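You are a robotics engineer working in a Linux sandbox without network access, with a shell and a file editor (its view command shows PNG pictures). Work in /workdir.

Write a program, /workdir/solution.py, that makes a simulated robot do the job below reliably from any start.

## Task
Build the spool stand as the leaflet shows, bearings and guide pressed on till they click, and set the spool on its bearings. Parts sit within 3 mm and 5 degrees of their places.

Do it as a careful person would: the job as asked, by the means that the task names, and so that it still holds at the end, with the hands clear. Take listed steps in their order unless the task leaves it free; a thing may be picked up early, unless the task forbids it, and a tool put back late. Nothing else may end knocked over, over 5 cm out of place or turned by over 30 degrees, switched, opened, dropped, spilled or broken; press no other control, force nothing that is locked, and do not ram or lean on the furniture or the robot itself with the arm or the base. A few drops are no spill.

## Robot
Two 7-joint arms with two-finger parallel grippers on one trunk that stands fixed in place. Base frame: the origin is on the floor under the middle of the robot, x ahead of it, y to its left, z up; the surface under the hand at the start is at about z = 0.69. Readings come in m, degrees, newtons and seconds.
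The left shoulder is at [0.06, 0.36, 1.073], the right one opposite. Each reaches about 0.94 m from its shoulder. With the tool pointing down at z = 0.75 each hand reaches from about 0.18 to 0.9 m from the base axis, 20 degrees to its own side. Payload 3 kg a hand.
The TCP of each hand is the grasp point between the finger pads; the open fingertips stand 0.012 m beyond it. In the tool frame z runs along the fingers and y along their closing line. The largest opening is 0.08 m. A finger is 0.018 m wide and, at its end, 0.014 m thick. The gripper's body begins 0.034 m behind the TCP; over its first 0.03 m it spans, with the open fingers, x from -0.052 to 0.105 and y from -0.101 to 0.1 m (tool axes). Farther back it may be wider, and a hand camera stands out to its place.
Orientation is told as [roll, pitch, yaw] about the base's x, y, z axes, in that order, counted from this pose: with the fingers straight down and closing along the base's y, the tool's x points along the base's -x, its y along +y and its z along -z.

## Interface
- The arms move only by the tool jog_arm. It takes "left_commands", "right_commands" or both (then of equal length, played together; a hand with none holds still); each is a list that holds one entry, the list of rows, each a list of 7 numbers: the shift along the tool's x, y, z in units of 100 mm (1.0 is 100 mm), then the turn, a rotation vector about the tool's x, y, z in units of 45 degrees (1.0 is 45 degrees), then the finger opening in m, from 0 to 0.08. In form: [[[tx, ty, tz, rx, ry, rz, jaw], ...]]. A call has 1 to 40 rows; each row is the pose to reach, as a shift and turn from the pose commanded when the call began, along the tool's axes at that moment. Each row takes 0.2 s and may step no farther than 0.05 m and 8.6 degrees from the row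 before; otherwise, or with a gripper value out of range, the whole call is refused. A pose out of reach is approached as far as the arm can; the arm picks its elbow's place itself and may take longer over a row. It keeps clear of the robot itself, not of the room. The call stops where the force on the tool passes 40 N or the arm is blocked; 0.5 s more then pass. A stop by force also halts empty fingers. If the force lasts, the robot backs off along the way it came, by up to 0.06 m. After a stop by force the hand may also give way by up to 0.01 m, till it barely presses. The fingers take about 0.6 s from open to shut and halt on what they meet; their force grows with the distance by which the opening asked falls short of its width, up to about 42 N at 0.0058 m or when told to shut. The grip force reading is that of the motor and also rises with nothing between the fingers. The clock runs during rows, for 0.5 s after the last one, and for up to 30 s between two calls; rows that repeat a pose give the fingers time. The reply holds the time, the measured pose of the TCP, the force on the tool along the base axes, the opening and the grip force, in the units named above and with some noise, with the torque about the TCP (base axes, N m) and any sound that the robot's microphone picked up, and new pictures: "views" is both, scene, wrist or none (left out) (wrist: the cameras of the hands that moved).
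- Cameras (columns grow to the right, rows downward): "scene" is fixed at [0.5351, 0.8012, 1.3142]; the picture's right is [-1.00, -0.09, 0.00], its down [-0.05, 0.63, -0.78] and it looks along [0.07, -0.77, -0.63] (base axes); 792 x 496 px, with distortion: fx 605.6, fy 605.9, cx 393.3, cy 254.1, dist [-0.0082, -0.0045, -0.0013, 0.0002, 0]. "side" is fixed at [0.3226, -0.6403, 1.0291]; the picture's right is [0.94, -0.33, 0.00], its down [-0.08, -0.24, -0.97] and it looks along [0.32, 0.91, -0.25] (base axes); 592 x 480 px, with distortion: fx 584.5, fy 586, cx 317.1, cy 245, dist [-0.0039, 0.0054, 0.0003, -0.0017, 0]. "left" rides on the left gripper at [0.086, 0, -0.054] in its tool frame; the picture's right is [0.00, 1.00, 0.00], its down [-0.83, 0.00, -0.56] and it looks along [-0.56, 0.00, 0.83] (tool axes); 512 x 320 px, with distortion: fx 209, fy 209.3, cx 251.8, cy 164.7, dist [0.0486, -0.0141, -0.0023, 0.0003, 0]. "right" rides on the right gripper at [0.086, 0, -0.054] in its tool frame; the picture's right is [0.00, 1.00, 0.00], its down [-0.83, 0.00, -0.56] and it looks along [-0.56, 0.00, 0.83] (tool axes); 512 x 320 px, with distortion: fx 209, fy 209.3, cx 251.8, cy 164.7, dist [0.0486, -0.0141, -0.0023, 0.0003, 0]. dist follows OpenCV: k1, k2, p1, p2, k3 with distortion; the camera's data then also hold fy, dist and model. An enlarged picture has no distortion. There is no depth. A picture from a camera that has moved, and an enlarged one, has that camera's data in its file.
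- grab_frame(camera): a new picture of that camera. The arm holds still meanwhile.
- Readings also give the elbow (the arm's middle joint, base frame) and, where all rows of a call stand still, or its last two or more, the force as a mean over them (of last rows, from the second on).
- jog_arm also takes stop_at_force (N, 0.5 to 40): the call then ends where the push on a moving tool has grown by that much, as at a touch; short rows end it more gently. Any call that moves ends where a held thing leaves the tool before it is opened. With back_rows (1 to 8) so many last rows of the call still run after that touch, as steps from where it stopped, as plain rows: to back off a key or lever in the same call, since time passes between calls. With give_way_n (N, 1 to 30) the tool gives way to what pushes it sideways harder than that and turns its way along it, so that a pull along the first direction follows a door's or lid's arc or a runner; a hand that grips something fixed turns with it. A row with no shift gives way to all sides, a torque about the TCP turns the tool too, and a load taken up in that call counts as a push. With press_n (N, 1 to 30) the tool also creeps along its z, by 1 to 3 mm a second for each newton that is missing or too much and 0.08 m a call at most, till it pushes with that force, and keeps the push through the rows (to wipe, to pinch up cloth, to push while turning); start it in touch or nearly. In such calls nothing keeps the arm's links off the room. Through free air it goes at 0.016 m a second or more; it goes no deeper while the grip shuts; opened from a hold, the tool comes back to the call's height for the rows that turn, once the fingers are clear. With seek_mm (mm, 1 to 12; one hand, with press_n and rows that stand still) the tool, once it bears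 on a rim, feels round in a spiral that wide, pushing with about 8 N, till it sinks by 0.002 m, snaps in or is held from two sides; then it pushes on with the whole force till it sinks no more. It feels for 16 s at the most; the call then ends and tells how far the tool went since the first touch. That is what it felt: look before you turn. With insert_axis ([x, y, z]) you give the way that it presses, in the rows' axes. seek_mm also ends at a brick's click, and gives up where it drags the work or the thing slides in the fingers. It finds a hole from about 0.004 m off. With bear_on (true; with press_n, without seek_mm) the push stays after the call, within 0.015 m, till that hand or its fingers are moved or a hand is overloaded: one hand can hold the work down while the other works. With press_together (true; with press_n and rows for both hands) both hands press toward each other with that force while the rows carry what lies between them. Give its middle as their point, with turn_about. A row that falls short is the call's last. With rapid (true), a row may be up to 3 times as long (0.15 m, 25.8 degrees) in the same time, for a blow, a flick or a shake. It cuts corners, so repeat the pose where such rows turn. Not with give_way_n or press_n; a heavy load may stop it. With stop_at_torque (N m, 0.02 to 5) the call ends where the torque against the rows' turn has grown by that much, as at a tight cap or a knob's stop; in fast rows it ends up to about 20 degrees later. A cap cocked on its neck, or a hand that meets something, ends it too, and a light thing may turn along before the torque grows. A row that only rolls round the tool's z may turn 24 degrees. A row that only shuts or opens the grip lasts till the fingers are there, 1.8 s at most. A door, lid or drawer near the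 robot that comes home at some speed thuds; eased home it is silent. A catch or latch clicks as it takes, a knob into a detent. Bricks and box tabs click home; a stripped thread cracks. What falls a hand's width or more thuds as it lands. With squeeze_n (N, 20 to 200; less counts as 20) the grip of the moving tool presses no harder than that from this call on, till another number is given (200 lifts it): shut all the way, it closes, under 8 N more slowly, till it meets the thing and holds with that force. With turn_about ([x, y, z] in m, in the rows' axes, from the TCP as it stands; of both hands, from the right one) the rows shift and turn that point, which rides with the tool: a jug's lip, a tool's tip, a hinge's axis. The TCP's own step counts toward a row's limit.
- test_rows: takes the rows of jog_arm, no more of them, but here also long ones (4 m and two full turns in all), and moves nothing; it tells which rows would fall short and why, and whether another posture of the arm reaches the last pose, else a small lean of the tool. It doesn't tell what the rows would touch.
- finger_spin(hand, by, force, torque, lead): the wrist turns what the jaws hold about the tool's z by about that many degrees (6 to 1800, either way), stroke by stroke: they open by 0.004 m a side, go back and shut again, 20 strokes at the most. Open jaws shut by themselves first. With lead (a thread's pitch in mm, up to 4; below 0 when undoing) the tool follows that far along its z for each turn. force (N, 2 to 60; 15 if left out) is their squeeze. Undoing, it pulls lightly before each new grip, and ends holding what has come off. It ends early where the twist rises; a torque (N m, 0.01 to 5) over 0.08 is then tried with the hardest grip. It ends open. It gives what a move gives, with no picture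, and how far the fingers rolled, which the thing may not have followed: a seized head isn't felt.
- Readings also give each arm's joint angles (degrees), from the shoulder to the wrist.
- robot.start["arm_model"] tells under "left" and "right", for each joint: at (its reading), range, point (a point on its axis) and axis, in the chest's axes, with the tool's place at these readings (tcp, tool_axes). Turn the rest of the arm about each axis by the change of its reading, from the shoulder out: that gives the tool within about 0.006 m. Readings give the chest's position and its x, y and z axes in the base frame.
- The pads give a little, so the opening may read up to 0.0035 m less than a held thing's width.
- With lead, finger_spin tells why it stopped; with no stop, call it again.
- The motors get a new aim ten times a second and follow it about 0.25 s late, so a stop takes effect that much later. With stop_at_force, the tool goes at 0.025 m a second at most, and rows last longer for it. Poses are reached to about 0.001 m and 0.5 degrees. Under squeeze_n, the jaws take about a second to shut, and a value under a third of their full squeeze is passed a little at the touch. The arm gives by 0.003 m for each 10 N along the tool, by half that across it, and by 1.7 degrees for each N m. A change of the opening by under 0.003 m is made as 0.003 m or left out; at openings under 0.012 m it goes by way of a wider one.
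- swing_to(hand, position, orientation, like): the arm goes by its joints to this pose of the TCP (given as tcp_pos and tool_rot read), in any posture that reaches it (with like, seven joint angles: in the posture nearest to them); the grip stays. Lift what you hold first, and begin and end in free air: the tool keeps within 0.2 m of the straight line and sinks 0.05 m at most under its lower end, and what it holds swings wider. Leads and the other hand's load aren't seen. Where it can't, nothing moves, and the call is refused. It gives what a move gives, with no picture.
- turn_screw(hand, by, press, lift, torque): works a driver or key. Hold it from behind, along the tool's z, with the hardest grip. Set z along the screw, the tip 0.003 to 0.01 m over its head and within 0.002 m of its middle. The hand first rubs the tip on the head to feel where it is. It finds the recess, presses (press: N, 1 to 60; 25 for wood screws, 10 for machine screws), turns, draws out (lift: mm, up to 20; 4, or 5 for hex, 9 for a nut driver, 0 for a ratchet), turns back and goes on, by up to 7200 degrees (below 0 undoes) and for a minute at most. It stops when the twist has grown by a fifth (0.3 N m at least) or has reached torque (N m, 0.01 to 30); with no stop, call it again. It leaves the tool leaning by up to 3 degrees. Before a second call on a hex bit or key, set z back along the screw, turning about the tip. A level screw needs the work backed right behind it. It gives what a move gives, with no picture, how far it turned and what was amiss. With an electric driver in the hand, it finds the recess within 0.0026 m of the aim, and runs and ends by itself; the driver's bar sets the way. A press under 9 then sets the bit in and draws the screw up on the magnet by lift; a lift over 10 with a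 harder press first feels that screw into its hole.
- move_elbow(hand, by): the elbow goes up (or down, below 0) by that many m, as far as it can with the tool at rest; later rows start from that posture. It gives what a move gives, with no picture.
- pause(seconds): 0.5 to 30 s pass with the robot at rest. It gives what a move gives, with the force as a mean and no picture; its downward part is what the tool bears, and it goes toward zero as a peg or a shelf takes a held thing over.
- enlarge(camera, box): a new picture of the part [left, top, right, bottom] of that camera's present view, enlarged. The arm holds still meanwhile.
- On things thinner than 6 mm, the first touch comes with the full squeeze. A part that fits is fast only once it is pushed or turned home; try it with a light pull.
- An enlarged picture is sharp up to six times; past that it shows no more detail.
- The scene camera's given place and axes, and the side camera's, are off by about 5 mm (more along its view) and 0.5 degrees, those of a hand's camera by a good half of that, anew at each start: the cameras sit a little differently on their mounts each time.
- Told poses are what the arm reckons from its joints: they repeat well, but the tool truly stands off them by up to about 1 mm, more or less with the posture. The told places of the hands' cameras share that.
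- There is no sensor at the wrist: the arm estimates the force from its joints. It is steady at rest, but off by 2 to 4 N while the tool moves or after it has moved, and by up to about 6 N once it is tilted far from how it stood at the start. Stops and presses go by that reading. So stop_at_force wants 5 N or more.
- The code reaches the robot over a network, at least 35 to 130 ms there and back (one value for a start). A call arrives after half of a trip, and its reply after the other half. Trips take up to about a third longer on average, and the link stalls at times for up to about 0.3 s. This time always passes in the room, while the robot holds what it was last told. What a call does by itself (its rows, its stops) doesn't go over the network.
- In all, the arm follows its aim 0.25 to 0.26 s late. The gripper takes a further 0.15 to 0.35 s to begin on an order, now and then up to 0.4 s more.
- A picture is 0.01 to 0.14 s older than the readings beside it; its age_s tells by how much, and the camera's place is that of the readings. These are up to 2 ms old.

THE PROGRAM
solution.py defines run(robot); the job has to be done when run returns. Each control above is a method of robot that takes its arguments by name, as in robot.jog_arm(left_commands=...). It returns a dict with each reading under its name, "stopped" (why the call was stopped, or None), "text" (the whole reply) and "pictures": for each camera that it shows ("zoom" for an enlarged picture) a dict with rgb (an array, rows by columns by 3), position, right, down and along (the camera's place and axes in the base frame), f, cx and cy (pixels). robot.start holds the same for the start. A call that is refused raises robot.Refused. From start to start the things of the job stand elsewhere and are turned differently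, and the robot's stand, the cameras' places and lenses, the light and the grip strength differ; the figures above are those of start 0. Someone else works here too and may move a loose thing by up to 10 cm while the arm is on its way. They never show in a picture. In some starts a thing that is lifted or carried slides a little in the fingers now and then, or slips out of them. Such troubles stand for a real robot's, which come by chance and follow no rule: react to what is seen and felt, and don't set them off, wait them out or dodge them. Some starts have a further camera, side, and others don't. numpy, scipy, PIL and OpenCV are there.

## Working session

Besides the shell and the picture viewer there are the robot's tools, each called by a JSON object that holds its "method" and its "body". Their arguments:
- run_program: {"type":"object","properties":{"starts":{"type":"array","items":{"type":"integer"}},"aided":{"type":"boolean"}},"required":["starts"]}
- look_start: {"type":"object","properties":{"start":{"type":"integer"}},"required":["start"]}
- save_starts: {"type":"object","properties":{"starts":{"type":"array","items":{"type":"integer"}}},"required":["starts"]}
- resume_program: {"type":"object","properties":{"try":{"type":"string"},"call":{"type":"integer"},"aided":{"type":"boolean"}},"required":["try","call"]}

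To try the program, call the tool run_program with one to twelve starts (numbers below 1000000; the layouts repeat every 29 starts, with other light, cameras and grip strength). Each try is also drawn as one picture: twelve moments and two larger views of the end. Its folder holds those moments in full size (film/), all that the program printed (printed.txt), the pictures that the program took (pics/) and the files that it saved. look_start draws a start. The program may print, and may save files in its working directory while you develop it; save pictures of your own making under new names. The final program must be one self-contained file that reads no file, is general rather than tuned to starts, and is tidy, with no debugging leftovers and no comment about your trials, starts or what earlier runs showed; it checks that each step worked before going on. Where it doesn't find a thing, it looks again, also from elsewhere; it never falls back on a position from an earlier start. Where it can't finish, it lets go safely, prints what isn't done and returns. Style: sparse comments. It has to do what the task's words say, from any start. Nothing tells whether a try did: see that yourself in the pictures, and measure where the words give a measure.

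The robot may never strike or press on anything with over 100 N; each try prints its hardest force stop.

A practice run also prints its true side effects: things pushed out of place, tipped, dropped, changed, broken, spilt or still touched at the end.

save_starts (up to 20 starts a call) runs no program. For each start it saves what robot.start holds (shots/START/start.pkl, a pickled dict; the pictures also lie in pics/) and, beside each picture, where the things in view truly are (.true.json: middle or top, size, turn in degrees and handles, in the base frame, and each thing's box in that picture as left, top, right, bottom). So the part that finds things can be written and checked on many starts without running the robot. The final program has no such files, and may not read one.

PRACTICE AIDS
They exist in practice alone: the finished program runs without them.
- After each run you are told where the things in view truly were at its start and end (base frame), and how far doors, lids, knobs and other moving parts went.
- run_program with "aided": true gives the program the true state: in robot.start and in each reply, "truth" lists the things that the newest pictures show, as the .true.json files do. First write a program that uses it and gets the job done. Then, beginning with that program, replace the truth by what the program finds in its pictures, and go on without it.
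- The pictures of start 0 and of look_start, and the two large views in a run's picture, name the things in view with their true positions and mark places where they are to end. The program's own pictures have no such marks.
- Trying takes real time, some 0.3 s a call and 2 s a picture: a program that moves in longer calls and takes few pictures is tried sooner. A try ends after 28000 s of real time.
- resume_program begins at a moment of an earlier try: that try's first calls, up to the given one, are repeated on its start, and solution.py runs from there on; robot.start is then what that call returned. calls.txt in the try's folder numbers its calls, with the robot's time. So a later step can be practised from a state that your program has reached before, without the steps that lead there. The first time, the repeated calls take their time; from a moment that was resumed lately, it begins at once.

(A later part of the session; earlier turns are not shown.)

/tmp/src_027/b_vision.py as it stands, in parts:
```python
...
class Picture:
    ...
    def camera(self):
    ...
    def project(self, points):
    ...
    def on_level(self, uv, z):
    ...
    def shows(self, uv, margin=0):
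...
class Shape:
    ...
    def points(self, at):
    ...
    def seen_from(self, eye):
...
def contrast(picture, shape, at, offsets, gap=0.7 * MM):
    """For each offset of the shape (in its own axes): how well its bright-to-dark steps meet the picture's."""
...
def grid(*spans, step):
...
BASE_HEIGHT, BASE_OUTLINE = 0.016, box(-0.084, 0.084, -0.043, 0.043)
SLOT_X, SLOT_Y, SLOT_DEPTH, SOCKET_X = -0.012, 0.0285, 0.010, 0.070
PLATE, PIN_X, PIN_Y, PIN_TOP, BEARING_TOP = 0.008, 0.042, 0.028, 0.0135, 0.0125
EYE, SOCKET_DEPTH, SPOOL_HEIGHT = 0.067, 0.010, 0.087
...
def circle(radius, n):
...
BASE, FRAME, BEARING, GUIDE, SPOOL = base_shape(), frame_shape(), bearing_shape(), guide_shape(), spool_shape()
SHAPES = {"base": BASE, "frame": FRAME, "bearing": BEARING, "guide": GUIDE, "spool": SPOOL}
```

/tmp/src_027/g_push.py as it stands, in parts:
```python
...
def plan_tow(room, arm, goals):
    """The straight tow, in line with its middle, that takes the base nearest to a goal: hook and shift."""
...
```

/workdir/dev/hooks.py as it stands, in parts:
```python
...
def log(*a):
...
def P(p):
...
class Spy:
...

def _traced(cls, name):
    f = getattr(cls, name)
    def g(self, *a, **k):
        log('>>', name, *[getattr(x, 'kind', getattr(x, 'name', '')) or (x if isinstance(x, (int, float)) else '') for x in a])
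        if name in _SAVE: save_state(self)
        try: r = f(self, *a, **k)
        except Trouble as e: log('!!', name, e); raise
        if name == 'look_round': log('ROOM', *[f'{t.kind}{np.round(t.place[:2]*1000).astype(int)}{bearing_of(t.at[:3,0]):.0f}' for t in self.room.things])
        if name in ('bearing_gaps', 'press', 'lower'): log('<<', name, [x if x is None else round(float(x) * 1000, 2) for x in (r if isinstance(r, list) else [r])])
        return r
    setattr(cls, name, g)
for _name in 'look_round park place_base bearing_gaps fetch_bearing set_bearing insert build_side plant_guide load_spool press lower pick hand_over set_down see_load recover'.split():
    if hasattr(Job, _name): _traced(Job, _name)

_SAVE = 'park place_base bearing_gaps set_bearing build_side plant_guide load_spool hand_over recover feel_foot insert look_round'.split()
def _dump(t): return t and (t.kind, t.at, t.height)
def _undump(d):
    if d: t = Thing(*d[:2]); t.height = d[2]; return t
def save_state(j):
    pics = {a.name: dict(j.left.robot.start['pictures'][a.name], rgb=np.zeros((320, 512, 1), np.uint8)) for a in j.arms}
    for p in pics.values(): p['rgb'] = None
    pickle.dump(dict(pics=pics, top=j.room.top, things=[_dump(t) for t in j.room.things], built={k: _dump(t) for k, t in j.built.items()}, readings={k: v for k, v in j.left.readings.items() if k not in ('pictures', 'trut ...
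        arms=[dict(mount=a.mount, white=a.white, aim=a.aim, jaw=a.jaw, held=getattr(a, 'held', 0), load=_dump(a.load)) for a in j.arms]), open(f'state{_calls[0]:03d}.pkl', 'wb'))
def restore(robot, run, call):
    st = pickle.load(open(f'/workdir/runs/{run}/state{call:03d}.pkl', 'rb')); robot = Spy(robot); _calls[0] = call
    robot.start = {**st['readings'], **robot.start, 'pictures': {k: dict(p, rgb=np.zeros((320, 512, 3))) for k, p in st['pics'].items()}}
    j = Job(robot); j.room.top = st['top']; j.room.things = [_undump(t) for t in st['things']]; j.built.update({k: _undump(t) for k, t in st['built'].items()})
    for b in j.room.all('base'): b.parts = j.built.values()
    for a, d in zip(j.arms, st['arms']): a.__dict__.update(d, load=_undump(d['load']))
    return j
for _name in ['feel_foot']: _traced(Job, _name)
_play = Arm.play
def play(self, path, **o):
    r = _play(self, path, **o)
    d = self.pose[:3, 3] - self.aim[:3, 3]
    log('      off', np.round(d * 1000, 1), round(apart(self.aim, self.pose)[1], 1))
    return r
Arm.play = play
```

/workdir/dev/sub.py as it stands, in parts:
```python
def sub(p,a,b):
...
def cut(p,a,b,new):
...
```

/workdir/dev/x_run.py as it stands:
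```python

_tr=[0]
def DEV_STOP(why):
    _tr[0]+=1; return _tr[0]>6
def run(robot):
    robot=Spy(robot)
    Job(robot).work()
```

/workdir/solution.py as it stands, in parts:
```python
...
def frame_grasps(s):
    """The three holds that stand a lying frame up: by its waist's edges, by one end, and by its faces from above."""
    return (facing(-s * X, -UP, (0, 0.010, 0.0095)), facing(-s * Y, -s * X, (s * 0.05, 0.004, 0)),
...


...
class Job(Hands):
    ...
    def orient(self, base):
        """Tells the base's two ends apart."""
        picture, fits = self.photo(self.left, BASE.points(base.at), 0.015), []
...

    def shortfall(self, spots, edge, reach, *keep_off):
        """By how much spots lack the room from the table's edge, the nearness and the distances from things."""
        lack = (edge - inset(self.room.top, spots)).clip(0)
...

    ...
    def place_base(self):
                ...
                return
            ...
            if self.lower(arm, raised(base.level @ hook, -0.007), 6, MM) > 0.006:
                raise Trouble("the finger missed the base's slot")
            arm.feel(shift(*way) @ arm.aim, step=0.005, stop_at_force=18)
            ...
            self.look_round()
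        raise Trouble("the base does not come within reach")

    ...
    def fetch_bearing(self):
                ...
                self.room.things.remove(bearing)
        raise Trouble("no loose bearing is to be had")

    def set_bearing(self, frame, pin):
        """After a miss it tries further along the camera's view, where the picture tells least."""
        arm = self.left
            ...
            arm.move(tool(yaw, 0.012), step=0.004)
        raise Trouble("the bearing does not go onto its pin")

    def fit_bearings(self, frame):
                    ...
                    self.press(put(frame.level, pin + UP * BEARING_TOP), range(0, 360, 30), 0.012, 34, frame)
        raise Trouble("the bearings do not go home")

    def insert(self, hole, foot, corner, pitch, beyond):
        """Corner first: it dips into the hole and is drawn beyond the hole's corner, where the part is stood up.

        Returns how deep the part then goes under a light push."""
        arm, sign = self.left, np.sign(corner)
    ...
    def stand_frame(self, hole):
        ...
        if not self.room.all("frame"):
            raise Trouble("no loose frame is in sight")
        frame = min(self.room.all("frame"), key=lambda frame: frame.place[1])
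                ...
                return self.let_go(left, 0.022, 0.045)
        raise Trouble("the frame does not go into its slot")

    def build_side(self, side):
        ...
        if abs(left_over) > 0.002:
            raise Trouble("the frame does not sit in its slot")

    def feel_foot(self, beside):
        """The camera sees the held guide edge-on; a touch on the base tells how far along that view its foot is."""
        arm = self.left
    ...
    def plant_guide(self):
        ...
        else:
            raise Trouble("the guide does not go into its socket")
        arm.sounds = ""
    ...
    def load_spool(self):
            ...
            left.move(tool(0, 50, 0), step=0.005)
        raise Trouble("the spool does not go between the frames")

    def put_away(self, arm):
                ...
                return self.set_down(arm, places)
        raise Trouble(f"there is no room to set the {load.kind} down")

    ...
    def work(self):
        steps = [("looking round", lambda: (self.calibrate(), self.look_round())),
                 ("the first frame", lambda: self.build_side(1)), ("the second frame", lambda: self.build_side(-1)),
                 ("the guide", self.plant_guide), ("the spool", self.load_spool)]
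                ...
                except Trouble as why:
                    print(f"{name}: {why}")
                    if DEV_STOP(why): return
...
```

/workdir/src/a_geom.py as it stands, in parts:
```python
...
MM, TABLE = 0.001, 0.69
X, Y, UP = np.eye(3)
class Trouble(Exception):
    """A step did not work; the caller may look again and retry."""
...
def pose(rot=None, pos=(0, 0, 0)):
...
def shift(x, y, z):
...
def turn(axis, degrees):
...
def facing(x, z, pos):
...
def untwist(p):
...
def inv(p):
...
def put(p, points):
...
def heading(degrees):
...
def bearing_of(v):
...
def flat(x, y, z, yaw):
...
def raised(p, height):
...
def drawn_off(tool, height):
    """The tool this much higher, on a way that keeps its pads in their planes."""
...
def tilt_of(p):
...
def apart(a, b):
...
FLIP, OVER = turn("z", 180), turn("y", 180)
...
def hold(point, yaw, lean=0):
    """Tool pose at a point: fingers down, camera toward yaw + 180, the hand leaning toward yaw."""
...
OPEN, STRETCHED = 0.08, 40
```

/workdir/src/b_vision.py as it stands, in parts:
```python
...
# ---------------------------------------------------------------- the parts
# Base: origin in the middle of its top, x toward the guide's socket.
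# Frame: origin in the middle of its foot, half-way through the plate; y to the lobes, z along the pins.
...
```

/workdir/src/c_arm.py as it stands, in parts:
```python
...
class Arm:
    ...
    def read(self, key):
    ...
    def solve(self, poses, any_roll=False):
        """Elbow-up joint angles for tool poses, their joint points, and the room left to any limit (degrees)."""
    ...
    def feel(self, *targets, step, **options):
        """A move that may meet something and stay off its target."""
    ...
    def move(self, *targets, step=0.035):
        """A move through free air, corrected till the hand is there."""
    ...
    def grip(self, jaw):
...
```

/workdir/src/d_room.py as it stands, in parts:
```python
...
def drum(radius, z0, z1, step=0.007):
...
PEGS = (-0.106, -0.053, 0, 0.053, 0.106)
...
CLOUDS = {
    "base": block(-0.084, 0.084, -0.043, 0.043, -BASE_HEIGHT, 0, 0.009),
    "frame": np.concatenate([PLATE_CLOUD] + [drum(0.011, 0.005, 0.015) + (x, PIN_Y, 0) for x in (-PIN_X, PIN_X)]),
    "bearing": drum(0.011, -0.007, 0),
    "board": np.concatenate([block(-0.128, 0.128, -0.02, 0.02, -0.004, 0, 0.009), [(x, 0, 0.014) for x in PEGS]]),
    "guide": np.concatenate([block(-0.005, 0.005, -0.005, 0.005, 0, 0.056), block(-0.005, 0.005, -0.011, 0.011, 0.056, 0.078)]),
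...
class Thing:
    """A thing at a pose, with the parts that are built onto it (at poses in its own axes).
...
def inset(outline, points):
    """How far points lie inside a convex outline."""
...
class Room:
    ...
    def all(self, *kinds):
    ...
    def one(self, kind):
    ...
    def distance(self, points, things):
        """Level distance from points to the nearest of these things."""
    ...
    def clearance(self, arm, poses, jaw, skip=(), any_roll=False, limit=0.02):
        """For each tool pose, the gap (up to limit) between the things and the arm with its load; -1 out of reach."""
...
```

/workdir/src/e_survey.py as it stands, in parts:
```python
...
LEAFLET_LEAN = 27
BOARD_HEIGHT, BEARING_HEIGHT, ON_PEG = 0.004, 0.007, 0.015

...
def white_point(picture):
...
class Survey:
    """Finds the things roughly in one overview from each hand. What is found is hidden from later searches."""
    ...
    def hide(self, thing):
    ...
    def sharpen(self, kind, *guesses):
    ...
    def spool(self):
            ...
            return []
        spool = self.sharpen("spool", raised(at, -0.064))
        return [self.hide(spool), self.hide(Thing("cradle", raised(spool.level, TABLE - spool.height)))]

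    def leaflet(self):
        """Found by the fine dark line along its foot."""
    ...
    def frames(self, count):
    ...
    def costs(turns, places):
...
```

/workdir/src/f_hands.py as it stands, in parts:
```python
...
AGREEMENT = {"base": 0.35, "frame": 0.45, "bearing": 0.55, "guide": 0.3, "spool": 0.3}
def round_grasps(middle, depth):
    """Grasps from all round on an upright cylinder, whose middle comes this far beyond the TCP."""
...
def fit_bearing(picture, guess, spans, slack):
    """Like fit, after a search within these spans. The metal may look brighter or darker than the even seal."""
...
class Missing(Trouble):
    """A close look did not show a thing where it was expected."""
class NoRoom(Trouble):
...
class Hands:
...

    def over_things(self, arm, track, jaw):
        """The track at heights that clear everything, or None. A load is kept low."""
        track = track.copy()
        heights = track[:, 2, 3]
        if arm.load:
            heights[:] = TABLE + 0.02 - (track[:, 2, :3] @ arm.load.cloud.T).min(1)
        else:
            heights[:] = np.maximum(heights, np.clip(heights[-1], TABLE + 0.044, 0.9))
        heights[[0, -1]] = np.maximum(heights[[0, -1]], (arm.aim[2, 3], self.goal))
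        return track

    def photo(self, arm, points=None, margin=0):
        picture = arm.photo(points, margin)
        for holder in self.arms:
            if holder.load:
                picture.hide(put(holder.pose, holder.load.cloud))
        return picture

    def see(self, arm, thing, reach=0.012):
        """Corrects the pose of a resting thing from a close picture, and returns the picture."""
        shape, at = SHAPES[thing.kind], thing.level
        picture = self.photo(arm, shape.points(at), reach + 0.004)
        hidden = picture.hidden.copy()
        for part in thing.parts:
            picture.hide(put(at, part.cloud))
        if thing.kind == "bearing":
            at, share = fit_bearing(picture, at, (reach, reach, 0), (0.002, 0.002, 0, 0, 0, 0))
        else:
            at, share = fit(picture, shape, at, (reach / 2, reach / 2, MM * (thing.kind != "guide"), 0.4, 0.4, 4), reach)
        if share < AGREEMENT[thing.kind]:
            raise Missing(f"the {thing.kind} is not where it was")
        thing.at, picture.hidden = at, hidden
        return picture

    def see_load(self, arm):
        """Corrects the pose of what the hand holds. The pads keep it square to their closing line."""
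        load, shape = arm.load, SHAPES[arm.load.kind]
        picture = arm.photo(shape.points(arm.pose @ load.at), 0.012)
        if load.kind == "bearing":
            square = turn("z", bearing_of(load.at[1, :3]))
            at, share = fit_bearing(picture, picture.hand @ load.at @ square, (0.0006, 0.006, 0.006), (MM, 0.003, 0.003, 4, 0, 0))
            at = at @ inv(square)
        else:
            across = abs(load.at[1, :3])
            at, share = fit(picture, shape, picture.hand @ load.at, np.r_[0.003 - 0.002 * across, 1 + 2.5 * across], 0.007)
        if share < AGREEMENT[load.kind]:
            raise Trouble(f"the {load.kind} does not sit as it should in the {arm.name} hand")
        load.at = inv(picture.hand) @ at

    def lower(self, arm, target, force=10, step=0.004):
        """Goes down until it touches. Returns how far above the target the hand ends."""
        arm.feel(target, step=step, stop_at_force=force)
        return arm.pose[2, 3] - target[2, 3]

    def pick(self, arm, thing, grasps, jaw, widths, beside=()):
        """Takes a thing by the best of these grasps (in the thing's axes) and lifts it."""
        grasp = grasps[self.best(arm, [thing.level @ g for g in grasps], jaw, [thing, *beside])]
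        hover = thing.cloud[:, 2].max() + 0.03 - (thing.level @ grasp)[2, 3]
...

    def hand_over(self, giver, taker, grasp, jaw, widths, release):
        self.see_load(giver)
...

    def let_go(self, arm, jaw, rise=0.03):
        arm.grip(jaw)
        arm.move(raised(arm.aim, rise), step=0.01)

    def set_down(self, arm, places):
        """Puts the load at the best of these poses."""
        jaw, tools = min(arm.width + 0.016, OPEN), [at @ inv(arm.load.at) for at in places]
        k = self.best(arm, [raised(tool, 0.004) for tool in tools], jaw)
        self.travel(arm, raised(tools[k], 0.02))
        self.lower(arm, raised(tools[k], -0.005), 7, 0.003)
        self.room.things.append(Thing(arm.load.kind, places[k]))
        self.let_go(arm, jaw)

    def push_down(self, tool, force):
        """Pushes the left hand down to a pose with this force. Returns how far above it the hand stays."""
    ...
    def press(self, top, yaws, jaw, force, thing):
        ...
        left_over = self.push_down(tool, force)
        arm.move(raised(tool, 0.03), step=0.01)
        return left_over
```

```bash
cd /workdir/dev; python3 - <<'E'
from sub import *
cut('f_hands.py','    def over_things(','    def photo(','''    def over_things(self, arm, track, jaw):
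        """The track at heights that clear everything, or None. A load is kept low."""
        track, ends = track.copy(), track[[0, -1], 2, 3]
        heights, count = track[:, 2, 3], np.arange(len(track))
        if arm.load:
            heights[:] = TABLE + 0.02 - (track[:, 2, :3] @ arm.load.cloud.T).min(1)
        else:
            heights[:] = heights.clip(np.clip(ends[1], TABLE + 0.044, 0.9))
        heights[[0, -1]] = heights[[0, -1]].clip(ends)
        while heights.max() < 1.14:
            heights[:] = (heights - 0.018 * abs(count - count[:, None])).max(1)
            low = self.room.clearance(arm, track, jaw, any_roll=True) < 0.011
            if not low.any():
                return track
            heights[low] += 0.012

    def travel(self, arm, target, jaw=None):
        straight, jaw = arm.track(target), arm.jaw if arm.load or jaw is None else jaw
        tracks = self.detours(arm, straight) + [straight] if arm.load else [straight]
        for track in (self.over_things(arm, track, max(arm.width, jaw)) for track in tracks):
            if track is not None:
                if jaw != arm.jaw:
                    arm.feel(track[0], step=0.03)
                    arm.jaw = jaw
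                return arm.move(*track, target)
        raise NoRoom(f"the {arm.name} arm finds no clear way")

''')
cut('f_hands.py','    def see(self','    def see_load','''    def see(self, arm, thing, reach=0.012):
        """Corrects the pose of a resting thing from a close picture, and returns the picture."""
        shape, guess, least = SHAPES[thing.kind], thing.level, AGREEMENT[thing.kind]
        picture = self.photo(arm, shape.points(guess), reach + 0.004)
        hidden, askew = picture.hidden.copy(), thing.askew
        for part in thing.parts:
            picture.hide(put(guess, part.cloud))
        if thing.kind == "bearing":
            at, share = fit_bearing(picture, guess, (reach, reach, 0), (0.002, 0.002, 0, 0, 0, 0))
            if share < least:
                askew = True
                at, share = fit_bearing(picture, guess, (reach, reach, reach), (0.002, 0.002, 0.005, 15, 15, 0))
        elif askew:
            at, share = fit(picture, shape, guess, (0.003, 0.003, 0.003, 3, 3, 3), reach / 2)
        else:
            at, share = fit(picture, shape, guess, (reach / 2, reach / 2, MM * (thing.kind != "guide"), 0.4, 0.4, 4), reach)
        if share < least:
            raise Missing(f"the {thing.kind} is not where it was")
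        thing.at, thing.askew, picture.hidden = at, askew, hidden
        return picture

    def examine(self, thing):
        """Finds a frame's or the guide's pose afresh from above, however it lies. Returns the picture."""
        arm, middle = self.left, thing.cloud.mean(0)
        tools = [hold((*middle[:2], TABLE + 0.17), yaw) for yaw in range(0, 360, 30)]
        self.travel(arm, tools[self.best(arm, tools, OPEN)], OPEN)
        picture = self.photo(arm, grid(0.085, 0.085, 0, step=0.085) + middle)
        for other in self.room.things:
            for part in other.parts:
                picture.hide(put(other.at, part.cloud))
            if other.kind in (thing.kind, "leaflet") and other is not thing:
                picture.hide(other.cloud)
        at, share = any_pose(picture, thing.kind)
        if share < AGREEMENT[thing.kind]:
            raise Missing(f"the {thing.kind} is not to be made out")
        thing.at, thing.height = at, at[2, 3]
        return picture

''')
cut('f_hands.py','    def pick(','    def hand_over','''    def pick(self, arm, thing, grasps, jaw, widths):
        """Takes a thing by the best of these grasps (in the thing's axes) and lifts it."""
        for _ in range(2):
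            grasp = grasps[self.best(arm, [thing.level @ g for g in grasps], jaw, [thing])]
            hover = thing.cloud[:, 2].max() + 0.03 - (thing.level @ grasp)[2, 3]
            self.travel(arm, drawn_off(thing.level @ grasp, hover), jaw)
            self.see(arm, thing)
            if np.isfinite(self.costs(arm, [thing.level @ grasp], jaw, [thing])):
                break
        else:
            raise NoRoom(f"the {arm.name} hand has no room at the {thing.kind}")
        arm.move(drawn_off(thing.level @ grasp, hover - 0.008))
        if self.lower(arm, thing.level @ grasp) > 0.0025:
            raise Trouble(f"the fingers touched something on their way to the {thing.kind}")
        arm.take(thing.kind, thing.level, *widths)
        self.room.things.remove(thing)
        arm.feel(raised(arm.aim, 0.025), step=0.006)

''')
cut('f_hands.py','    def let_go(','    def push_down','''    def let_go(self, arm, jaw, rise=0.03):
        arm.grip(jaw)
        arm.feel(drawn_off(arm.aim, rise), step=0.01)

    def set_down(self, arm, places, skip=()):
        """Puts the load at the best of these poses."""
        jaw, tools = min(arm.width + 0.016, OPEN), [at @ inv(arm.load.at) for at in places]
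        k = self.best(arm, [raised(tool, 0.008) for tool in tools], jaw, skip)
        self.travel(arm, raised(tools[k], 0.02))
        self.lower(arm, raised(tools[k], -0.012), 6, 0.0015)
        self.room.things.append(Thing(arm.load.kind, places[k], tilt_of(places[k]) > 1))
        self.let_go(arm, jaw)

''')
sub('f_hands.py','''        arm.move(raised(tool, 0.03), step=0.01)
        return left_over''','''        arm.feel(raised(tool, 0.03), step=0.01)
        return left_over''')
E
cat > ../src/h_job.py <<'E'


# ---------------------------------------------------------------- finding the things and getting them ready

REST = {"left": hold((0.45, 0.5, 1.0), 0), "right": hold((0.42, -0.48, 1.02), 0)}
OVERVIEW = {"left": np.array([0.52, 0.24, 1.06]), "right": np.array([0.52, -0.12, 1.06])}
OTHER_VIEWS = ((0, 0, 0), (0, 0.08, 0), (0.04, -0.06, -0.02), (-0.03, 0.16, 0.02))
SPOTS = grid(0.25, 0.5, 0, step=0.01) + (0.65, 0.3, TABLE)
PINS = [np.array([x, PIN_Y, 0]) for x in (-PIN_X, PIN_X)]


def frame_grasps(s):
    """The three holds that stand a lying frame up: by its waist's edges, by one end, and by its faces from above."""
    return (facing(-s * X, -UP, (0, 0.010, 0.0095)), facing(-s * Y, -s * X, (s * 0.05, 0.004, 0)),
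            facing(-s * X, -Y, (-s * 0.016, 0.0205, 0)))


def edge_grasps(x, y, yaws=(0, 180), leans=(0, 20, -20, 40)):
    """Grasps across a frame's plate, which may slope a little between the fingers."""
    return [shift(x, y, 0) @ turn("x", slope) @ hold((0, 0, 0), yaw, lean) @ shift(0, 0, -0.0095 - abs(slope) * 0.00012)
            for slope in (0, 17, -17) for yaw in yaws for lean in leans]


def rescue_grasps(kind):
    """Sets of grasps for a part that lies anyhow, each with its opening and a cost."""
    if kind == "guide":
        def sets(lean, offset):
            grasp = shift(offset, 0, EYE) @ hold((0, 0, 0), 180, -lean)
            return [[turn("z", a) @ grasp @ flip for a in (b, b + 180) for flip in (np.eye(4), FLIP)] for b in (0, 90)]
        return [(grasps, 0.036, cost) for lean, offset, cost in ((48, 0.0095, 0), (90, 0.0075, 70), (0, 0, 70))
                for grasps in sets(lean, offset)]
    faces = [flat(x, y, 0, yaw) @ facing(X, -Y, (0, 0.003, 0)) @ flip for x, y in ((0, 0.01), (-0.048, 0.012), (0.048, 0.012))
             for yaw in range(0, 360, 30) for flip in (np.eye(4), FLIP)]
    waist, lobes = edge_grasps(0, 0.01), edge_grasps(-PIN_X, 0.025) + edge_grasps(PIN_X, 0.025)
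    pins = [g for pin in PINS for g in round_grasps(pin + UP * 0.0095, 0.0085)]
    return [(waist + [OVER @ g for g in waist], 0.036, 0), (lobes + [OVER @ g for g in lobes], 0.066, 10), (pins, 0.036, 5),
            (faces, 0.04, 10)]


def bearing_gaps(picture, at):
    """For each pin of a frame at this pose, how far its bearing stands off its seat; None where there is none."""
    seats = [at @ shift(*pin + UP * BEARING_TOP) for pin in PINS]
    fits = [fit_bearing(picture, seat @ shift(0, 0, 0.003), (0.001, 0.001, 0.005), (0.0003, 0.0003, 0.002, 0, 0, 0)) for seat in seats]
    return [(inv(seat) @ at)[2, 3] if share > AGREEMENT["bearing"] else None for seat, (at, share) in zip(seats, fits)]


class Bench(Hands):
    def __init__(self, robot):
        super().__init__(robot)
        self.built, self.fitted, self.views = {}, False, itertools.cycle(OTHER_VIEWS)

    @property
    def base(self):
        return self.room.one("base")

    def calibrate(self):
        for arm in self.arms:
            arm.move(hold(OVERVIEW[arm.name] + (0.04, 0, -0.02), 0, 15))
            arm.calibrate()

    def overview(self):
        offset, pictures = next(self.views), []
        for arm in self.arms:
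            self.travel(arm, hold(OVERVIEW[arm.name] + offset, 0), OPEN)
        for arm in self.arms:
            pictures.append(self.photo(arm))
            white = white_point(pictures[-1])
            pictures[-1].rgb, arm.white = (pictures[-1].rgb / white).astype(np.float32), arm.white * white
        return Survey(pictures)

    def look_round(self, closely=False):
        """Finds all things afresh; closely, also such as have fallen."""
        room, survey = self.room, self.overview()
        away = [part.kind for part in (*self.built.values(), self.left.load) if part]
        if room.top is None or survey.top.volume > room.top.volume:
            room.top = survey.top
        spools = [] if "spool" in away else survey.spool()
        cradles = room.all("cradle") or [Thing("cradle", raised(spool.level, TABLE - spool.height)) for spool in spools]
        things = spools + [survey.hide(thing) for thing in cradles] + (survey.leaflet() or room.all("leaflet"))
        bases = survey.base()
        for base in bases:
            self.orient(base)
            base.parts = self.built.values()
            for part in base.parts:
                survey.hide(Thing(part.kind, base.at @ part.at))
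        things += bases + survey.frames(2 - away.count("frame"))
        boards = survey.board() or room.all("board")
        if "guide" not in away:
            things += survey.guide(bearing_of(boards[0].at[:3, 0]) if boards else -90)
        for board in boards:
            pegs = [board.at @ shift(x, 0, ON_PEG) for x in PEGS]
            things += [Thing("bearing", at) for at in pegs if room.distance(at[:3, 3], things) > 0.02] + [board]
        room.things = things
        for guide in room.all("guide"):
            try:
                self.see(min(self.arms, key=lambda arm: apart(arm.aim, guide.at)[0]), guide)
            except Missing:
                guide.askew = True
        if closely:
            self.find_bearings()
        self.travel(self.right, REST["right"])
        for thing in sorted(room.all("frame", "guide"), key=lambda thing: thing.askew):
            if not self.left.load and (thing.askew or closely and thing.kind == "frame"):
                self.make_out(thing)

    def orient(self, base):
        """Tells the base's two ends apart."""
        picture, fits = self.photo(self.right if self.left.load else self.left, BASE.points(base.at), 0.015), []
        for at in (base.level, base.level @ FLIP):
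            fits.append(fit(picture, BASE, at, (0.005, 0.005, 0, 0, 0, 3), 0.008))
        base.at = max(fits, key=lambda f: f[1])[0]

    def find_bearings(self):
        """Adds the bearings that lie about, from enlarged pictures of the whole table."""
        room = self.room
        for x, y in itertools.product((0.54, 0.68, 0.82), (-0.12, 0.12, 0.36, 0.6)):
            spots = grid(0.075, 0.125, 0, step=MM) + (x, y, TABLE + 0.012)
            picture = self.photo(self.left, spots[::50], 0.012)
            for thing in room.all("leaflet"):
                picture.hide(thing.cloud)
            for frame, pin in itertools.product(room.all("frame"), PINS):
                picture.hide(put(frame.at, drum(0.004, 0.011, 0.019) + pin))
            spots = spots[picture.shows(picture.project(spots), 10) & (inset(room.top, spots) > 0)]
            score = contrast(picture, BEARING, np.eye(4), spots) if len(spots) else np.zeros(1)
            while score.max() > 0.5:
                spot = spots[score.argmax()]
                score[np.linalg.norm(spots - spot, axis=1) < 0.012] = 0
                for kinds, height in ((["base"], BASE_HEIGHT), (["frame"], PLATE), (["board"], BOARD_HEIGHT), ([], 0)):
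                    place = picture.on_level(picture.project(spot), TABLE + height + BEARING_HEIGHT)
                    if room.distance(place, room.all(*kinds)) < 0.006:
                        break
                if room.distance(place, room.all("bearing")) > 0.006:
                    room.things.append(Thing("bearing", shift(*place)))

    def make_out(self, thing):
        """Examines a part, and tells whether it is askew. A frame that hides its bearings lies on them."""
        picture = self.examine(thing)
        if thing.kind == "guide":
            thing.askew = tilt_of(thing.at) > 6
            return
        if put(inv(thing.at), picture.camera[:3, 3])[2] < 0:
            thing.at = thing.at @ OVER
        thing.height = TABLE + PLATE / 2
        thing.askew = tilt_of(thing.at) > 4 or thing.place[2] > thing.height + 0.004
        if thing.askew and self.fitted and bearing_gaps(picture, thing.at) == [None, None]:
            thing.at = thing.at @ OVER

    def shortfall(self, spots, edge, reach, *keep_off):
        """By how much spots lack the room from the table's edge, the nearness and the distances from things."""
        lack = (edge - inset(self.room.top, spots)).clip(0)
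        lack += (np.linalg.norm((spots - self.left.shoulder)[:, :2], axis=1) - reach).clip(0)
        return lack + sum((far - self.room.distance(spots, things)).clip(0) for far, things in keep_off)

    def workplaces(self):
        spots = SPOTS[SPOTS[:, 1] < 0.33]
        lack = self.shortfall(spots, 0.11, 0.68, (0.19, self.room.all("spool", "leaflet", "guide")), (0.14, self.room.all("board")))
        return spots[lack < lack.min() + 0.003]

    def base_way(self):
        """Where the base will be on its way to the nearest place to work on it."""
        base, goals = self.base, self.workplaces()
        way = min((goals - base.place) * (1, 1, 0), key=np.linalg.norm) * (not self.built)
        return [Thing("base", shift(*way * t) @ base.at) for t in np.linspace(0, 1, 6)]

    def put_away(self, arm):
        """Sets down what the hand holds: the spool in its cradle, else on a free spot, as near its proper way up as it can."""
        load = arm.load
        if load.kind == "spool":
            cradle = self.room.one("cradle")
            places = [cradle.at @ flat(0, 0, CRADLED, yaw) @ turn("y", roll) for yaw in (0, 180) for roll in range(0, 360, 10)]
            return self.set_down(arm, places, [cradle])
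        lack = self.shortfall(SPOTS, 0.095, 0.68, (0.19, self.base_way()), (0.13, self.room.things))
        spot = SPOTS[(lack + 0.01 * np.linalg.norm(SPOTS - self.base.place, axis=1)).argmin()]
        slopes = [turn(axis, angle * sign) for angle in (35, 50) for axis in "xy" for sign in (1, -1)]
        for stance in [np.eye(4), *(slopes if load.kind == "frame" else ()), pose((arm.pose @ load.at)[:3, :3])]:
            cloud = put(stance, CLOUDS[load.kind])
            places = [flat(*spot, yaw) @ shift(*-cloud.mean(0)[:2], -cloud[:, 2].min()) @ stance for yaw in range(0, 360, 15)]
            if load.kind == "frame" and tilt_of(stance) < 1:
                places = [at for at in places if arm.solve([at @ frame_grasps(s)[0] for s in (-1, 1)])[2].min() > 22] or places
            with contextlib.suppress(NoRoom):
                return self.set_down(arm, places)
        raise NoRoom(f"there is no room to set the {load.kind} down")

    def move_aside(self, thing):
        """Picks up a frame or the guide by any grasp and puts it on a free spot."""
        arm, sets = self.left, rescue_grasps(thing.kind)
        grasps, jaw, _ = min(sets, key=lambda s: self.costs(arm, [thing.level @ g for g in s[0]], s[1], [thing]).min() + s[2])
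        self.pick(arm, thing, grasps, jaw, (0.004, jaw - 0.008))
        self.put_away(arm)
        moved = self.room.things[-1]
        if thing.askew or moved.askew:
            self.make_out(moved)
        return moved

    def waist_grasps(self, frame, s):
        if tilt_of(frame.level) < 90:
            return [frame_grasps(s)[0]]
        return [OVER @ g for g in edge_grasps(0, 0.01, [90 + 90 * s], [0])]

    def clear_frames(self):
        """Moves the frames aside that are in the base's way or hard to get at."""
        for frame in sorted(self.room.all("frame"), key=lambda frame: (-frame.place[2] * frame.askew, -frame.place[1])):
            for _ in range(2):
                cost = max(self.costs(self.left, [frame.level @ g for g in self.waist_grasps(frame, s)], 0.036, [frame]).min()
                           for s in (-1, 1))
                propped = frame.askew and tilt_of(frame.at) < 150
                if propped or cost > 12 or self.room.distance(frame.cloud, self.base_way()).min() < 0.06:
                    frame = self.move_aside(frame)
                if not propped:
                    break

    def place_base(self):
        arm = self.left
        for _ in range(6):
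            base, goals = self.base, self.workplaces()
            if self.built or np.linalg.norm((goals - base.place)[:, :2], axis=1).min() < 0.025:
                return
            hook, way = plan_tow(self.room, arm, goals)
            self.travel(arm, raised(base.level @ hook, 0.025), OPEN)
            self.see(arm, base)
            arm.move(raised(base.level @ hook, 0.004), step=0.008)
            if self.lower(arm, raised(base.level @ hook, -0.007), 6, MM) > 0.006:
                raise Trouble("the finger missed the base's slot")
            arm.feel(shift(*way) @ arm.aim, step=0.005, stop_at_force=18)
            arm.feel(raised(arm.aim, 0.03), step=0.01)
            self.look_round(self.fitted)
        raise Trouble("the base does not come within reach")

    def recover(self, keep_load):
        for arm in self.arms:
            if arm.load:
                arm.feel(raised(arm.aim, 0.02), step=0.005)
            elif arm.aim[2, 3] < 0.95:
                arm.grip(min(OPEN, arm.width + 0.012))
                arm.feel(arm.aim @ shift(0, 0, -0.06), step=0.015)
        if self.right.load:
            self.travel(self.left, REST["left"])
            self.put_away(self.right)
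        self.travel(self.right, REST["right"])
        if self.left.load and not keep_load:
            self.put_away(self.left)
        self.look_round(closely=not self.left.load)


# ---------------------------------------------------------------- the job

FRAME_FOOT = facing(X, Y, (0, 0, 0))
FRAME_MEETING, SPOOL_MEETING = hold((0.70, 0.24, 0.84), 260, -45), flat(0.66, 0.08, 0.9, 90)
TRIES = 9


def spool_grasp(lean):
    return turn("y", lean / 2) @ hold((0, 0, 0.054), 0, lean / 2)


class Job(Bench):
    def fetch_bearing(self):
        """Takes the nearest bearing; first those that are not on a peg."""
        for bearing in sorted(self.room.all("bearing"), key=lambda b: (abs(b.height - PEG_LEVEL) < 1e-6, -b.place[1])):
            grasps = round_grasps(-0.0035 * UP, 0.008 if abs(bearing.height - PEG_LEVEL) < 1e-6 else 0.0098)
            try:
                return self.pick(self.left, bearing, grasps, 0.04, (0.017, 0.024))
            except NoRoom:
                continue
            except Missing:
                self.room.things.remove(bearing)
        raise Trouble("no loose bearing is to be had")

    def set_bearing(self, frame, pin):
        """After a miss it tries further along the camera's view, where the picture tells least."""
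        arm = self.left

        def tool(yaw, height, along=0):
            at = frame.level @ flat(*pin + UP * (PIN_TOP + BEARING_HEIGHT + height), yaw) @ inv(arm.load.at)
            return shift(*heading(bearing_of(at[:3, 0])) * along) @ at

        yaw = 30 * self.best(arm, [tool(yaw, 0) for yaw in range(0, 360, 30)], 0.034, [frame])
        self.travel(arm, tool(yaw, 0.012))
        for along in (0, 0.0012, -0.0012, 0.0024, -0.0024):
            self.see_load(arm)
            self.see(arm, frame)
            arm.move(tool(yaw, 0.002, along), step=0.003)
            if self.lower(arm, tool(yaw, -0.006, along), 8, MM) < 0.0035:
                return self.let_go(arm, 0.034, 0.015)
            arm.move(tool(yaw, 0.012), step=0.004)
        raise Trouble("the bearing does not go onto its pin")

    def fit_bearings(self, frame):
        arm = self.left
        for _ in range(3):
            tools = [raised(frame.level @ frame_grasps(s)[0], 0.05) for s in (-1, 1)]
            self.travel(arm, tools[self.best(arm, tools, OPEN)], OPEN)
            gaps = bearing_gaps(self.see(arm, frame), frame.at)
            if all(gap is not None and gap < 0.0012 for gap in gaps):
                return
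            for pin, gap in zip(PINS, gaps):
                if gap is None:
                    self.fetch_bearing()
                    self.set_bearing(frame, pin)
                if gap is None or gap >= 0.0012:
                    self.press(put(frame.level, pin + UP * BEARING_TOP), range(0, 360, 30), 0.012, 34, frame)
        raise Trouble("the bearings do not go home")

    def insert(self, hole, foot, corner, pitch, beyond):
        """Corner first: it dips into the hole and is drawn beyond the hole's corner, where the part is stood up.

        Returns how deep the part then goes under a light push."""
        arm, sign = self.left, np.sign(corner)

        def tool(dx, dy, z, roll=0, tip=0):
            tilt = turn("x", -sign[1] * roll) @ turn("y", sign[0] * tip)
            at = shift(*corner + np.array([sign[0] * dx, sign[1] * dy, z]) * MM) @ tilt @ shift(*-corner)
            return self.base.level @ hole @ at @ inv(arm.load.at @ foot)

        arm.move(tool(-2.5, -2.5, 5, 12, pitch), step=0.004)
        path = [tool(-2.5, -2.5, -1.3, 12, pitch)]
        for t in np.linspace(0, 1, 7):
            path.append(tool(*beyond, -2.2 - 2.3 * t, 12 * (1 - t), min(pitch, max(4, 12 * (1 - t)))))
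        path += [tool(*beyond, -4.5 - 1.5 * t, 0, 4 * (1 - t)) for t in np.linspace(0, 1, 4)]
        arm.feel(*path, step=MM)
        return 0.008 - self.lower(arm, tool(beyond[0] - 0.5, beyond[1] - 0.5, -8), 8, MM)

    def fetch_frame(self, seat):
        """Fits a frame's bearings and passes it from hand to hand till the left one holds it upright."""
        left, right = self.arms
        if not self.room.all("frame"):
            raise Trouble("no loose frame is in sight")
        frame = min(self.room.all("frame"), key=lambda frame: (not frame.askew, frame.place[1]))
        if not frame.askew:
            self.fit_bearings(frame)
        self.fitted = True
        s = min((-1, 1), key=lambda s: self.costs(left, [raised(seat @ frame_grasps(s)[2], 0.005)], 0.03, [self.base])[0])
        waist, end, faces = frame_grasps(s)
        if tilt_of(frame.level) > 90:
            waist, end = (OVER @ grasp for grasp in frame_grasps(-s)[:2])
        self.pick(left, frame, self.waist_grasps(frame, s), 0.036, (0.015, 0.025))
        self.travel(left, FRAME_MEETING @ inv(waist) @ inv(left.load.at))
        self.hand_over(left, right, end, 0.03, (0.004, 0.011), 0.036)
        right.move(FRAME_MEETING @ inv(faces) @ inv(right.load.at))
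        self.hand_over(right, left, faces, 0.03, (0.004, 0.011), 0.03)
        self.travel(right, REST["right"])

    def stand_frame(self, hole):
        arm = self.left
        if not arm.load:
            self.clear_frames()
            self.place_base()
            self.fetch_frame(self.base.level @ hole @ inv(FRAME_FOOT))
        for _ in range(3):
            self.travel(arm, self.base.level @ raised(hole, 0.016) @ inv(arm.load.at @ FRAME_FOOT))
            self.see_load(arm)
            self.see(arm, self.base)
            if self.insert(hole, FRAME_FOOT, np.array([np.sign(arm.load.at[0, 0]) * 0.06, 0.004, 0]), 4, (2.4, 1.5)) > 0.0045:
                return self.let_go(arm, 0.022, 0.045)
        raise Trouble("the frame does not go into its slot")

    def build_side(self, side):
        hole = flat(SLOT_X, side * SLOT_Y, 0, 90 - 90 * side)
        if side not in self.built:
            self.stand_frame(hole)
            self.built[side] = Thing("frame", raised(hole, -SLOT_DEPTH) @ inv(FRAME_FOOT))
        self.see(self.left, self.base)
        yaw = bearing_of(self.base.at[:3, 0])
        if abs(self.press(put(self.base.level @ hole, UP * (0.02 - SLOT_DEPTH)), (yaw, yaw + 180), 0, 15, self.base)) > 0.002:
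            del self.built[side]
            raise Trouble("the frame does not sit in its slot")
        self.fitted = False

    def feel_foot(self, beside):
        """The camera sees the held guide edge-on; a touch on the base tells how far along that view its foot is."""
        arm = self.left
        self.travel(arm, self.base.level @ raised(beside, 0.016) @ inv(arm.load.at))
        self.see_load(arm)
        self.see(arm, self.base)
        tool = self.base.level @ beside @ inv(arm.load.at)
        longer = self.lower(arm, raised(tool, -0.012), 6, MM) - 0.012
        view = arm.load.place - arm.mount[:3, 3]
        arm.load.at = shift(*view * longer / -(tool[2, :3] @ view)) @ arm.load.at
        arm.feel(raised(arm.aim, 0.006), step=0.004)

    def stand_guide(self):
        arm = self.left
        if not arm.load:
            guide = self.room.one("guide")
            for _ in range(3):
                guide = self.move_aside(guide) if guide.askew else guide
            grasps = [hold((0, 0, 0.062), yaw, lean) for yaw in (90, -90) for lean in range(0, 41, 5)]
            self.pick(arm, guide, grasps, 0.034, (0.006, 0.013))
        holes = [flat(SOCKET_X, 0, 0, yaw) for yaw in (0, 180)]
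        hole = holes[self.best(arm, [self.base.level @ hole @ inv(arm.load.at) for hole in holes], 0.03, [self.base])]
        toward = np.sign(inv(self.base.level @ hole)[:3, :3] @ (arm.shoulder - self.base.place))
        for _ in range(4):
            self.feel_foot(hole @ shift(0, -0.016 * toward[1], 0))
            depth = self.insert(hole, np.eye(4), toward * (0.005, 0.005, 0), 12, (1.6, 1.6))
            if depth > 0.0025:
                self.push_down(raised(arm.aim, depth - SOCKET_DEPTH), 34)
                return self.let_go(arm, 0.03, 0.04)
        raise Trouble("the guide does not go into its socket")

    def plant_guide(self):
        arm = self.left
        if "guide" not in self.built:
            arm.sounds = ""
            self.stand_guide()
            self.built["guide"] = Thing("guide", shift(SOCKET_X, 0, -SOCKET_DEPTH))
        if "snap" not in arm.sounds:
            top = put(self.base.level, (SOCKET_X, 0, EYE + 0.011 - SOCKET_DEPTH))
            if abs(self.press(top, range(0, 360, 30), 0, 38, self.base)) > 0.002:
                del self.built["guide"]
                raise Trouble("the guide does not click home")

    def fetch_spool(self):
        left, right = self.arms
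        spool, widths = self.room.one("spool"), (0.04, 0.05)
        grasps = [spool_grasp(lean) @ flip for lean in range(-50, 51, 5) for flip in (np.eye(4), FLIP)]
        if self.costs(left, [spool.level @ g for g in grasps], OPEN, [spool]).min() < 60:
            return self.pick(left, spool, grasps, OPEN, widths)
        self.travel(left, REST["left"])
        self.pick(right, spool, grasps, OPEN, widths)
        self.travel(right, SPOOL_MEETING @ turn("y", -50) @ spool_grasp(0))
        at = right.pose @ right.load.at
        wanted = pose(SPOOL_MEETING[:3, :3], at[:3, 3]) @ turn("y", 50) @ spool_grasp(0) @ FLIP
        self.hand_over(right, left, inv(at) @ wanted, OPEN, widths, OPEN)
        self.travel(right, REST["right"])

    def load_spool(self):
        """One flange first, which pushes its frame upright, as the frames can lean inward."""
        arm = self.left
        if not arm.load:
            self.fetch_spool()
        seats = [flat(SLOT_X, 0, SPOOL_HEIGHT, yaw) @ turn("y", roll) for yaw in (0, 180) for roll in range(-180, 180, 10)]
        seat = seats[self.best(arm, [self.base.level @ at @ inv(arm.load.at) for at in seats], OPEN, [self.base])]

        def tool(side, out, up, roll=0):
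            pivot = np.array([SLOT_X, side * 0.023, 0.025])
            tilt = shift(*pivot + (0, side * out * MM, up * MM)) @ turn("x", -side * roll) @ shift(*-pivot)
            return self.base.level @ tilt @ seat @ inv(arm.load.at)

        views = [tool(side, 130, 20) @ shift(0.04, 0, 0) for side in (1, -1)]
        views.sort(key=lambda view: self.costs(arm, [view], arm.width)[0] + 100 * apart(view, arm.aim)[0])
        for side in (1, -1, 1):
            self.travel(arm, views[0])
            self.see(arm, self.base)
            self.see_load(arm)
            self.travel(arm, tool(side, -4, 30, 12))
            arm.feel(tool(side, -4, 7.5, 12), tool(side, 3.5, 7.5, 12), tool(side, 3.5, 7.5), tool(side, 0.5, 5), step=0.0015)
            if self.lower(arm, tool(side, 0.3, -7), 7, MM) < 0.011:
                self.let_go(arm, OPEN, 0.05)
                spool = Thing("spool", self.base.level @ seat)
                self.room.things.append(spool)
                return
            arm.feel(tool(side, 0, 40), step=0.005)
        raise Trouble("the spool does not go between the frames")

    def work(self):
        steps = [("looking round", lambda: (self.calibrate(), self.look_round())),
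                 ("the first frame", lambda: self.build_side(1)), ("the second frame", lambda: self.build_side(-1)),
                 ("the guide", self.plant_guide), ("the spool", self.load_spool)]
        for name, step in steps:
            trouble = None
            for _ in range(TRIES):
                try:
                    if trouble:
                        load = self.left.load
                        self.recover(isinstance(trouble, Missing) and load and load.kind != "bearing")
                    step()
                    break
                except Trouble as why:
                    trouble = why
                    print(f"{name}: {why}")
                    if DEV_STOP(why): return
            else:
                return
        self.travel(self.left, REST["left"])
E
python3 - <<'E'
from sub import *
sub('e_survey.py','BOARD_HEIGHT, BEARING_HEIGHT, ON_PEG = 0.004, 0.007, 0.015','BOARD_HEIGHT, BEARING_HEIGHT, ON_PEG, CRADLED = 0.004, 0.007, 0.015, 0.076\nPEG_LEVEL = TABLE + BOARD_HEIGHT + ON_PEG')
cut('e_survey.py','        spool = self.sharpen("spool"','    def leaflet','''        return [self.hide(self.sharpen("spool", raised(at, -0.064)))]

''')
E
python3 - <<'E'
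s=open('hooks.py').read()
i=s.index('def _traced'); 
s=s[:i]+'''def _traced(cls, name):
    f = getattr(cls, name)
    def g(self, *a, **k):
        log('>>', name, *[getattr(x, 'kind', getattr(x, 'name', '')) or (x if isinstance(x, (int, float)) else '') for x in a])
        if name in _SAVE: save_state(self)
        try: r = f(self, *a, **k)
        except Trouble as e: log('!!', name, e); raise
        if name == 'look_round': log('ROOM', *[f'{t.kind}{np.round(t.place*1000).astype(int)}{bearing_of(t.at[:3,0]):.0f}' + (f'/tilt{tilt_of(t.at):.0f}' if t.askew else '') for t in self.room.things if t.kind not in ('cradle','leaflet','board') and abs(t.height-PEG_LEVEL)>1e-6])
        if name == 'make_out': log('<< make_out', a[0].kind, P(a[0].at), a[0].askew, f'tilt {tilt_of(a[0].at):.0f}')
        if name in ('press', 'lower', 'insert'): log('<<', name, round(float(r) * 1000, 2))
        return r
    setattr(cls, name, g)
for _name in 'look_round move_aside put_away make_out place_base fit_bearings fetch_bearing set_bearing insert build_side plant_guide load_spool press lower pick hand_over set_down see_load recover feel_foot find_bearings fetch_frame'.split(): _traced(Job, _name)
_SAVE = 'move_aside place_base fit_bearings set_bearing build_side plant_guide load_spool hand_over recover feel_foot insert look_round'.split()
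_gaps = bearing_gaps
def bearing_gaps(*a):
    r = _gaps(*a); log('<< gaps', [x if x is None else round(float(x) * 1000, 2) for x in r]); return r
_quiet = [False]
_any = any_pose
def any_pose(picture, kind):
    global fit
    keep, fit = fit, _fit
    t = _time.time(); at, share = _any(picture, kind); fit = keep
    _n[0] += 1; log(f'any{_n[0]}', kind, f'share {share:.2f} {_time.time()-t:.1f}s')
    pickle.dump(([dict(vars(picture), rgb=picture.rgb.clip(0,255).astype(np.uint8))], kind, None, None, at), open(f'any{_n[0]:03d}.pkl', 'wb'))
    im = picture.rgb[:, :, ::-1].clip(0, 255).astype(np.uint8).copy(); im[picture.hidden > 0] //= 2
    if at is not None:
        for u in picture.project(put(at, SHAPES[kind].seen_from(put(inv(at), picture.camera[:3, 3]))[0])): cv2.circle(im, tuple(np.round(u).astype(int)), 1, (0, 255, 0), -1)
    cv2.putText(im, f'{share:.2f}', (440, 15), 0, 0.5, (0, 255, 255)); cv2.imwrite(f'any{_n[0]:03d}.jpg', im)
    return at, share
def _dump(t): return t and (t.kind, t.at, t.askew, t.height)
def _undump(d):
    if d: t = Thing(*d[:3]); t.height = d[3]; return t
def save_state(j):
    pics = {a.name: dict(j.left.robot.start['pictures'][a.name], rgb=None) for a in j.arms}
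    pickle.dump(dict(pics=pics, top=j.room.top, fitted=j.fitted, things=[_dump(t) for t in j.room.things], built={k: _dump(t) for k, t in j.built.items()}, readings={k: v for k, v in j.left.readings.items() if k not in ('pictures', 'truth')},
        arms=[dict(mount=a.mount, white=a.white, aim=a.aim, jaw=a.jaw, held=getattr(a, 'held', 0), load=_dump(a.load)) for a in j.arms]), open(f'state{_calls[0]:03d}.pkl', 'wb'))
def restore(robot, run, call):
    st = pickle.load(open(f'/workdir/runs/{run}/state{call:03d}.pkl', 'rb')); robot = Spy(robot); _calls[0] = call
    robot.start = {**st['readings'], **robot.start, 'pictures': {k: dict(p, rgb=np.zeros((320, 512, 3))) for k, p in st['pics'].items()}}
    j = Job(robot); j.room.top, j.fitted = st['top'], st['fitted']; j.room.things = [_undump(t) for t in st['things']]; j.built.update({k: _undump(t) for k, t in st['built'].items()})
    for b in j.room.all('base'): b.parts = j.built.values()
    for a, d in zip(j.arms, st['arms']): a.__dict__.update(d, load=_undump(d['load']))
    return j
_play = Arm.play
def play(self, path, **o):
    r = _play(self, path, **o)
    d = self.pose[:3, 3] - self.aim[:3, 3]
    if np.linalg.norm(d) > 0.0015: log('      off', np.round(d * 1000, 1), round(apart(self.aim, self.pose)[1], 1))
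    return r
Arm.play = play
'''
open('hooks.py','w').write(s)
E
cat > x_drop.py <<'E'

# forced drops (practice only): DROPS[kind] = (how many, most rows after the grip)
_rng = np.random.default_rng(int(_time.time()))
_left = {k: v[0] for k, v in DROPS.items()}; _rows = {}
_take = Arm.take
def take(self, kind, *a):
    _take(self, kind, *a)
    if not _rows.get('kind') == kind or _rows['n'] is None:
        _rows.update(kind=kind, n=int(_rng.integers(3, DROPS[kind][1])) if _left.get(kind, 0) > 0 and _rng.random() < DROPS[kind][2] else None)
Arm.take = take
_play2 = Arm.play
def play2(self, path, **o):
    if self.load and _rows.get('n') is not None and self.load.kind == _rows['kind']:
        if _rows['n'] < len(path):
            n, kind = max(1, _rows['n']), self.load.kind; _rows['n'] = None; _left[kind] -= 1
            path = path[:n + 4][-999:]; head, path = path[:max(0, len(path) - 20)], path[max(0, len(path) - 20):]
            if head: _play2(self, head)
            back = inv(self.aim); steps = [untwist(back @ p) for p in path]
            rows = [[*map(float, s[:3] * 10), *map(float, np.degrees(s[3:]) / 45), 0.0 if k < len(steps) - 4 else min(0.08, self.held + 0.016)] for k, s in enumerate(steps)]
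            rows[-1][6] = min(0.08, self.held + 0.016)
            reply = self.robot.jog_arm(**{self.name + '_commands': [rows + rows[-1:] * 3]}); self.readings.update(reply)
            self.aim, self.load, self.jaw = (self.pose if reply['stopped'] else path[-1]), None, rows[-1][6]
            log('FORCED DROP', kind, P(self.pose))
            raise Trouble(f'forced drop of the {kind}')
        _rows['n'] -= len(path)
    return _play2(self, path, **o)
Arm.play = play2
_lg = Job.let_go
def _let_go(self, *a): _rows['n'] = None; return _lg(self, *a)
Job.let_go = _let_go
_tr=[0]; TRIES = 14
def DEV_STOP(why):
    _tr[0] += 'forced' not in str(why) and 'slipped' not in str(why); return _tr[0] > 3
def run(robot):
    Job(Spy(robot)).work()
E
cd ..; dev/mk.sh dev/hooks.py dev/x_run.py
```

```text
(no output)
```

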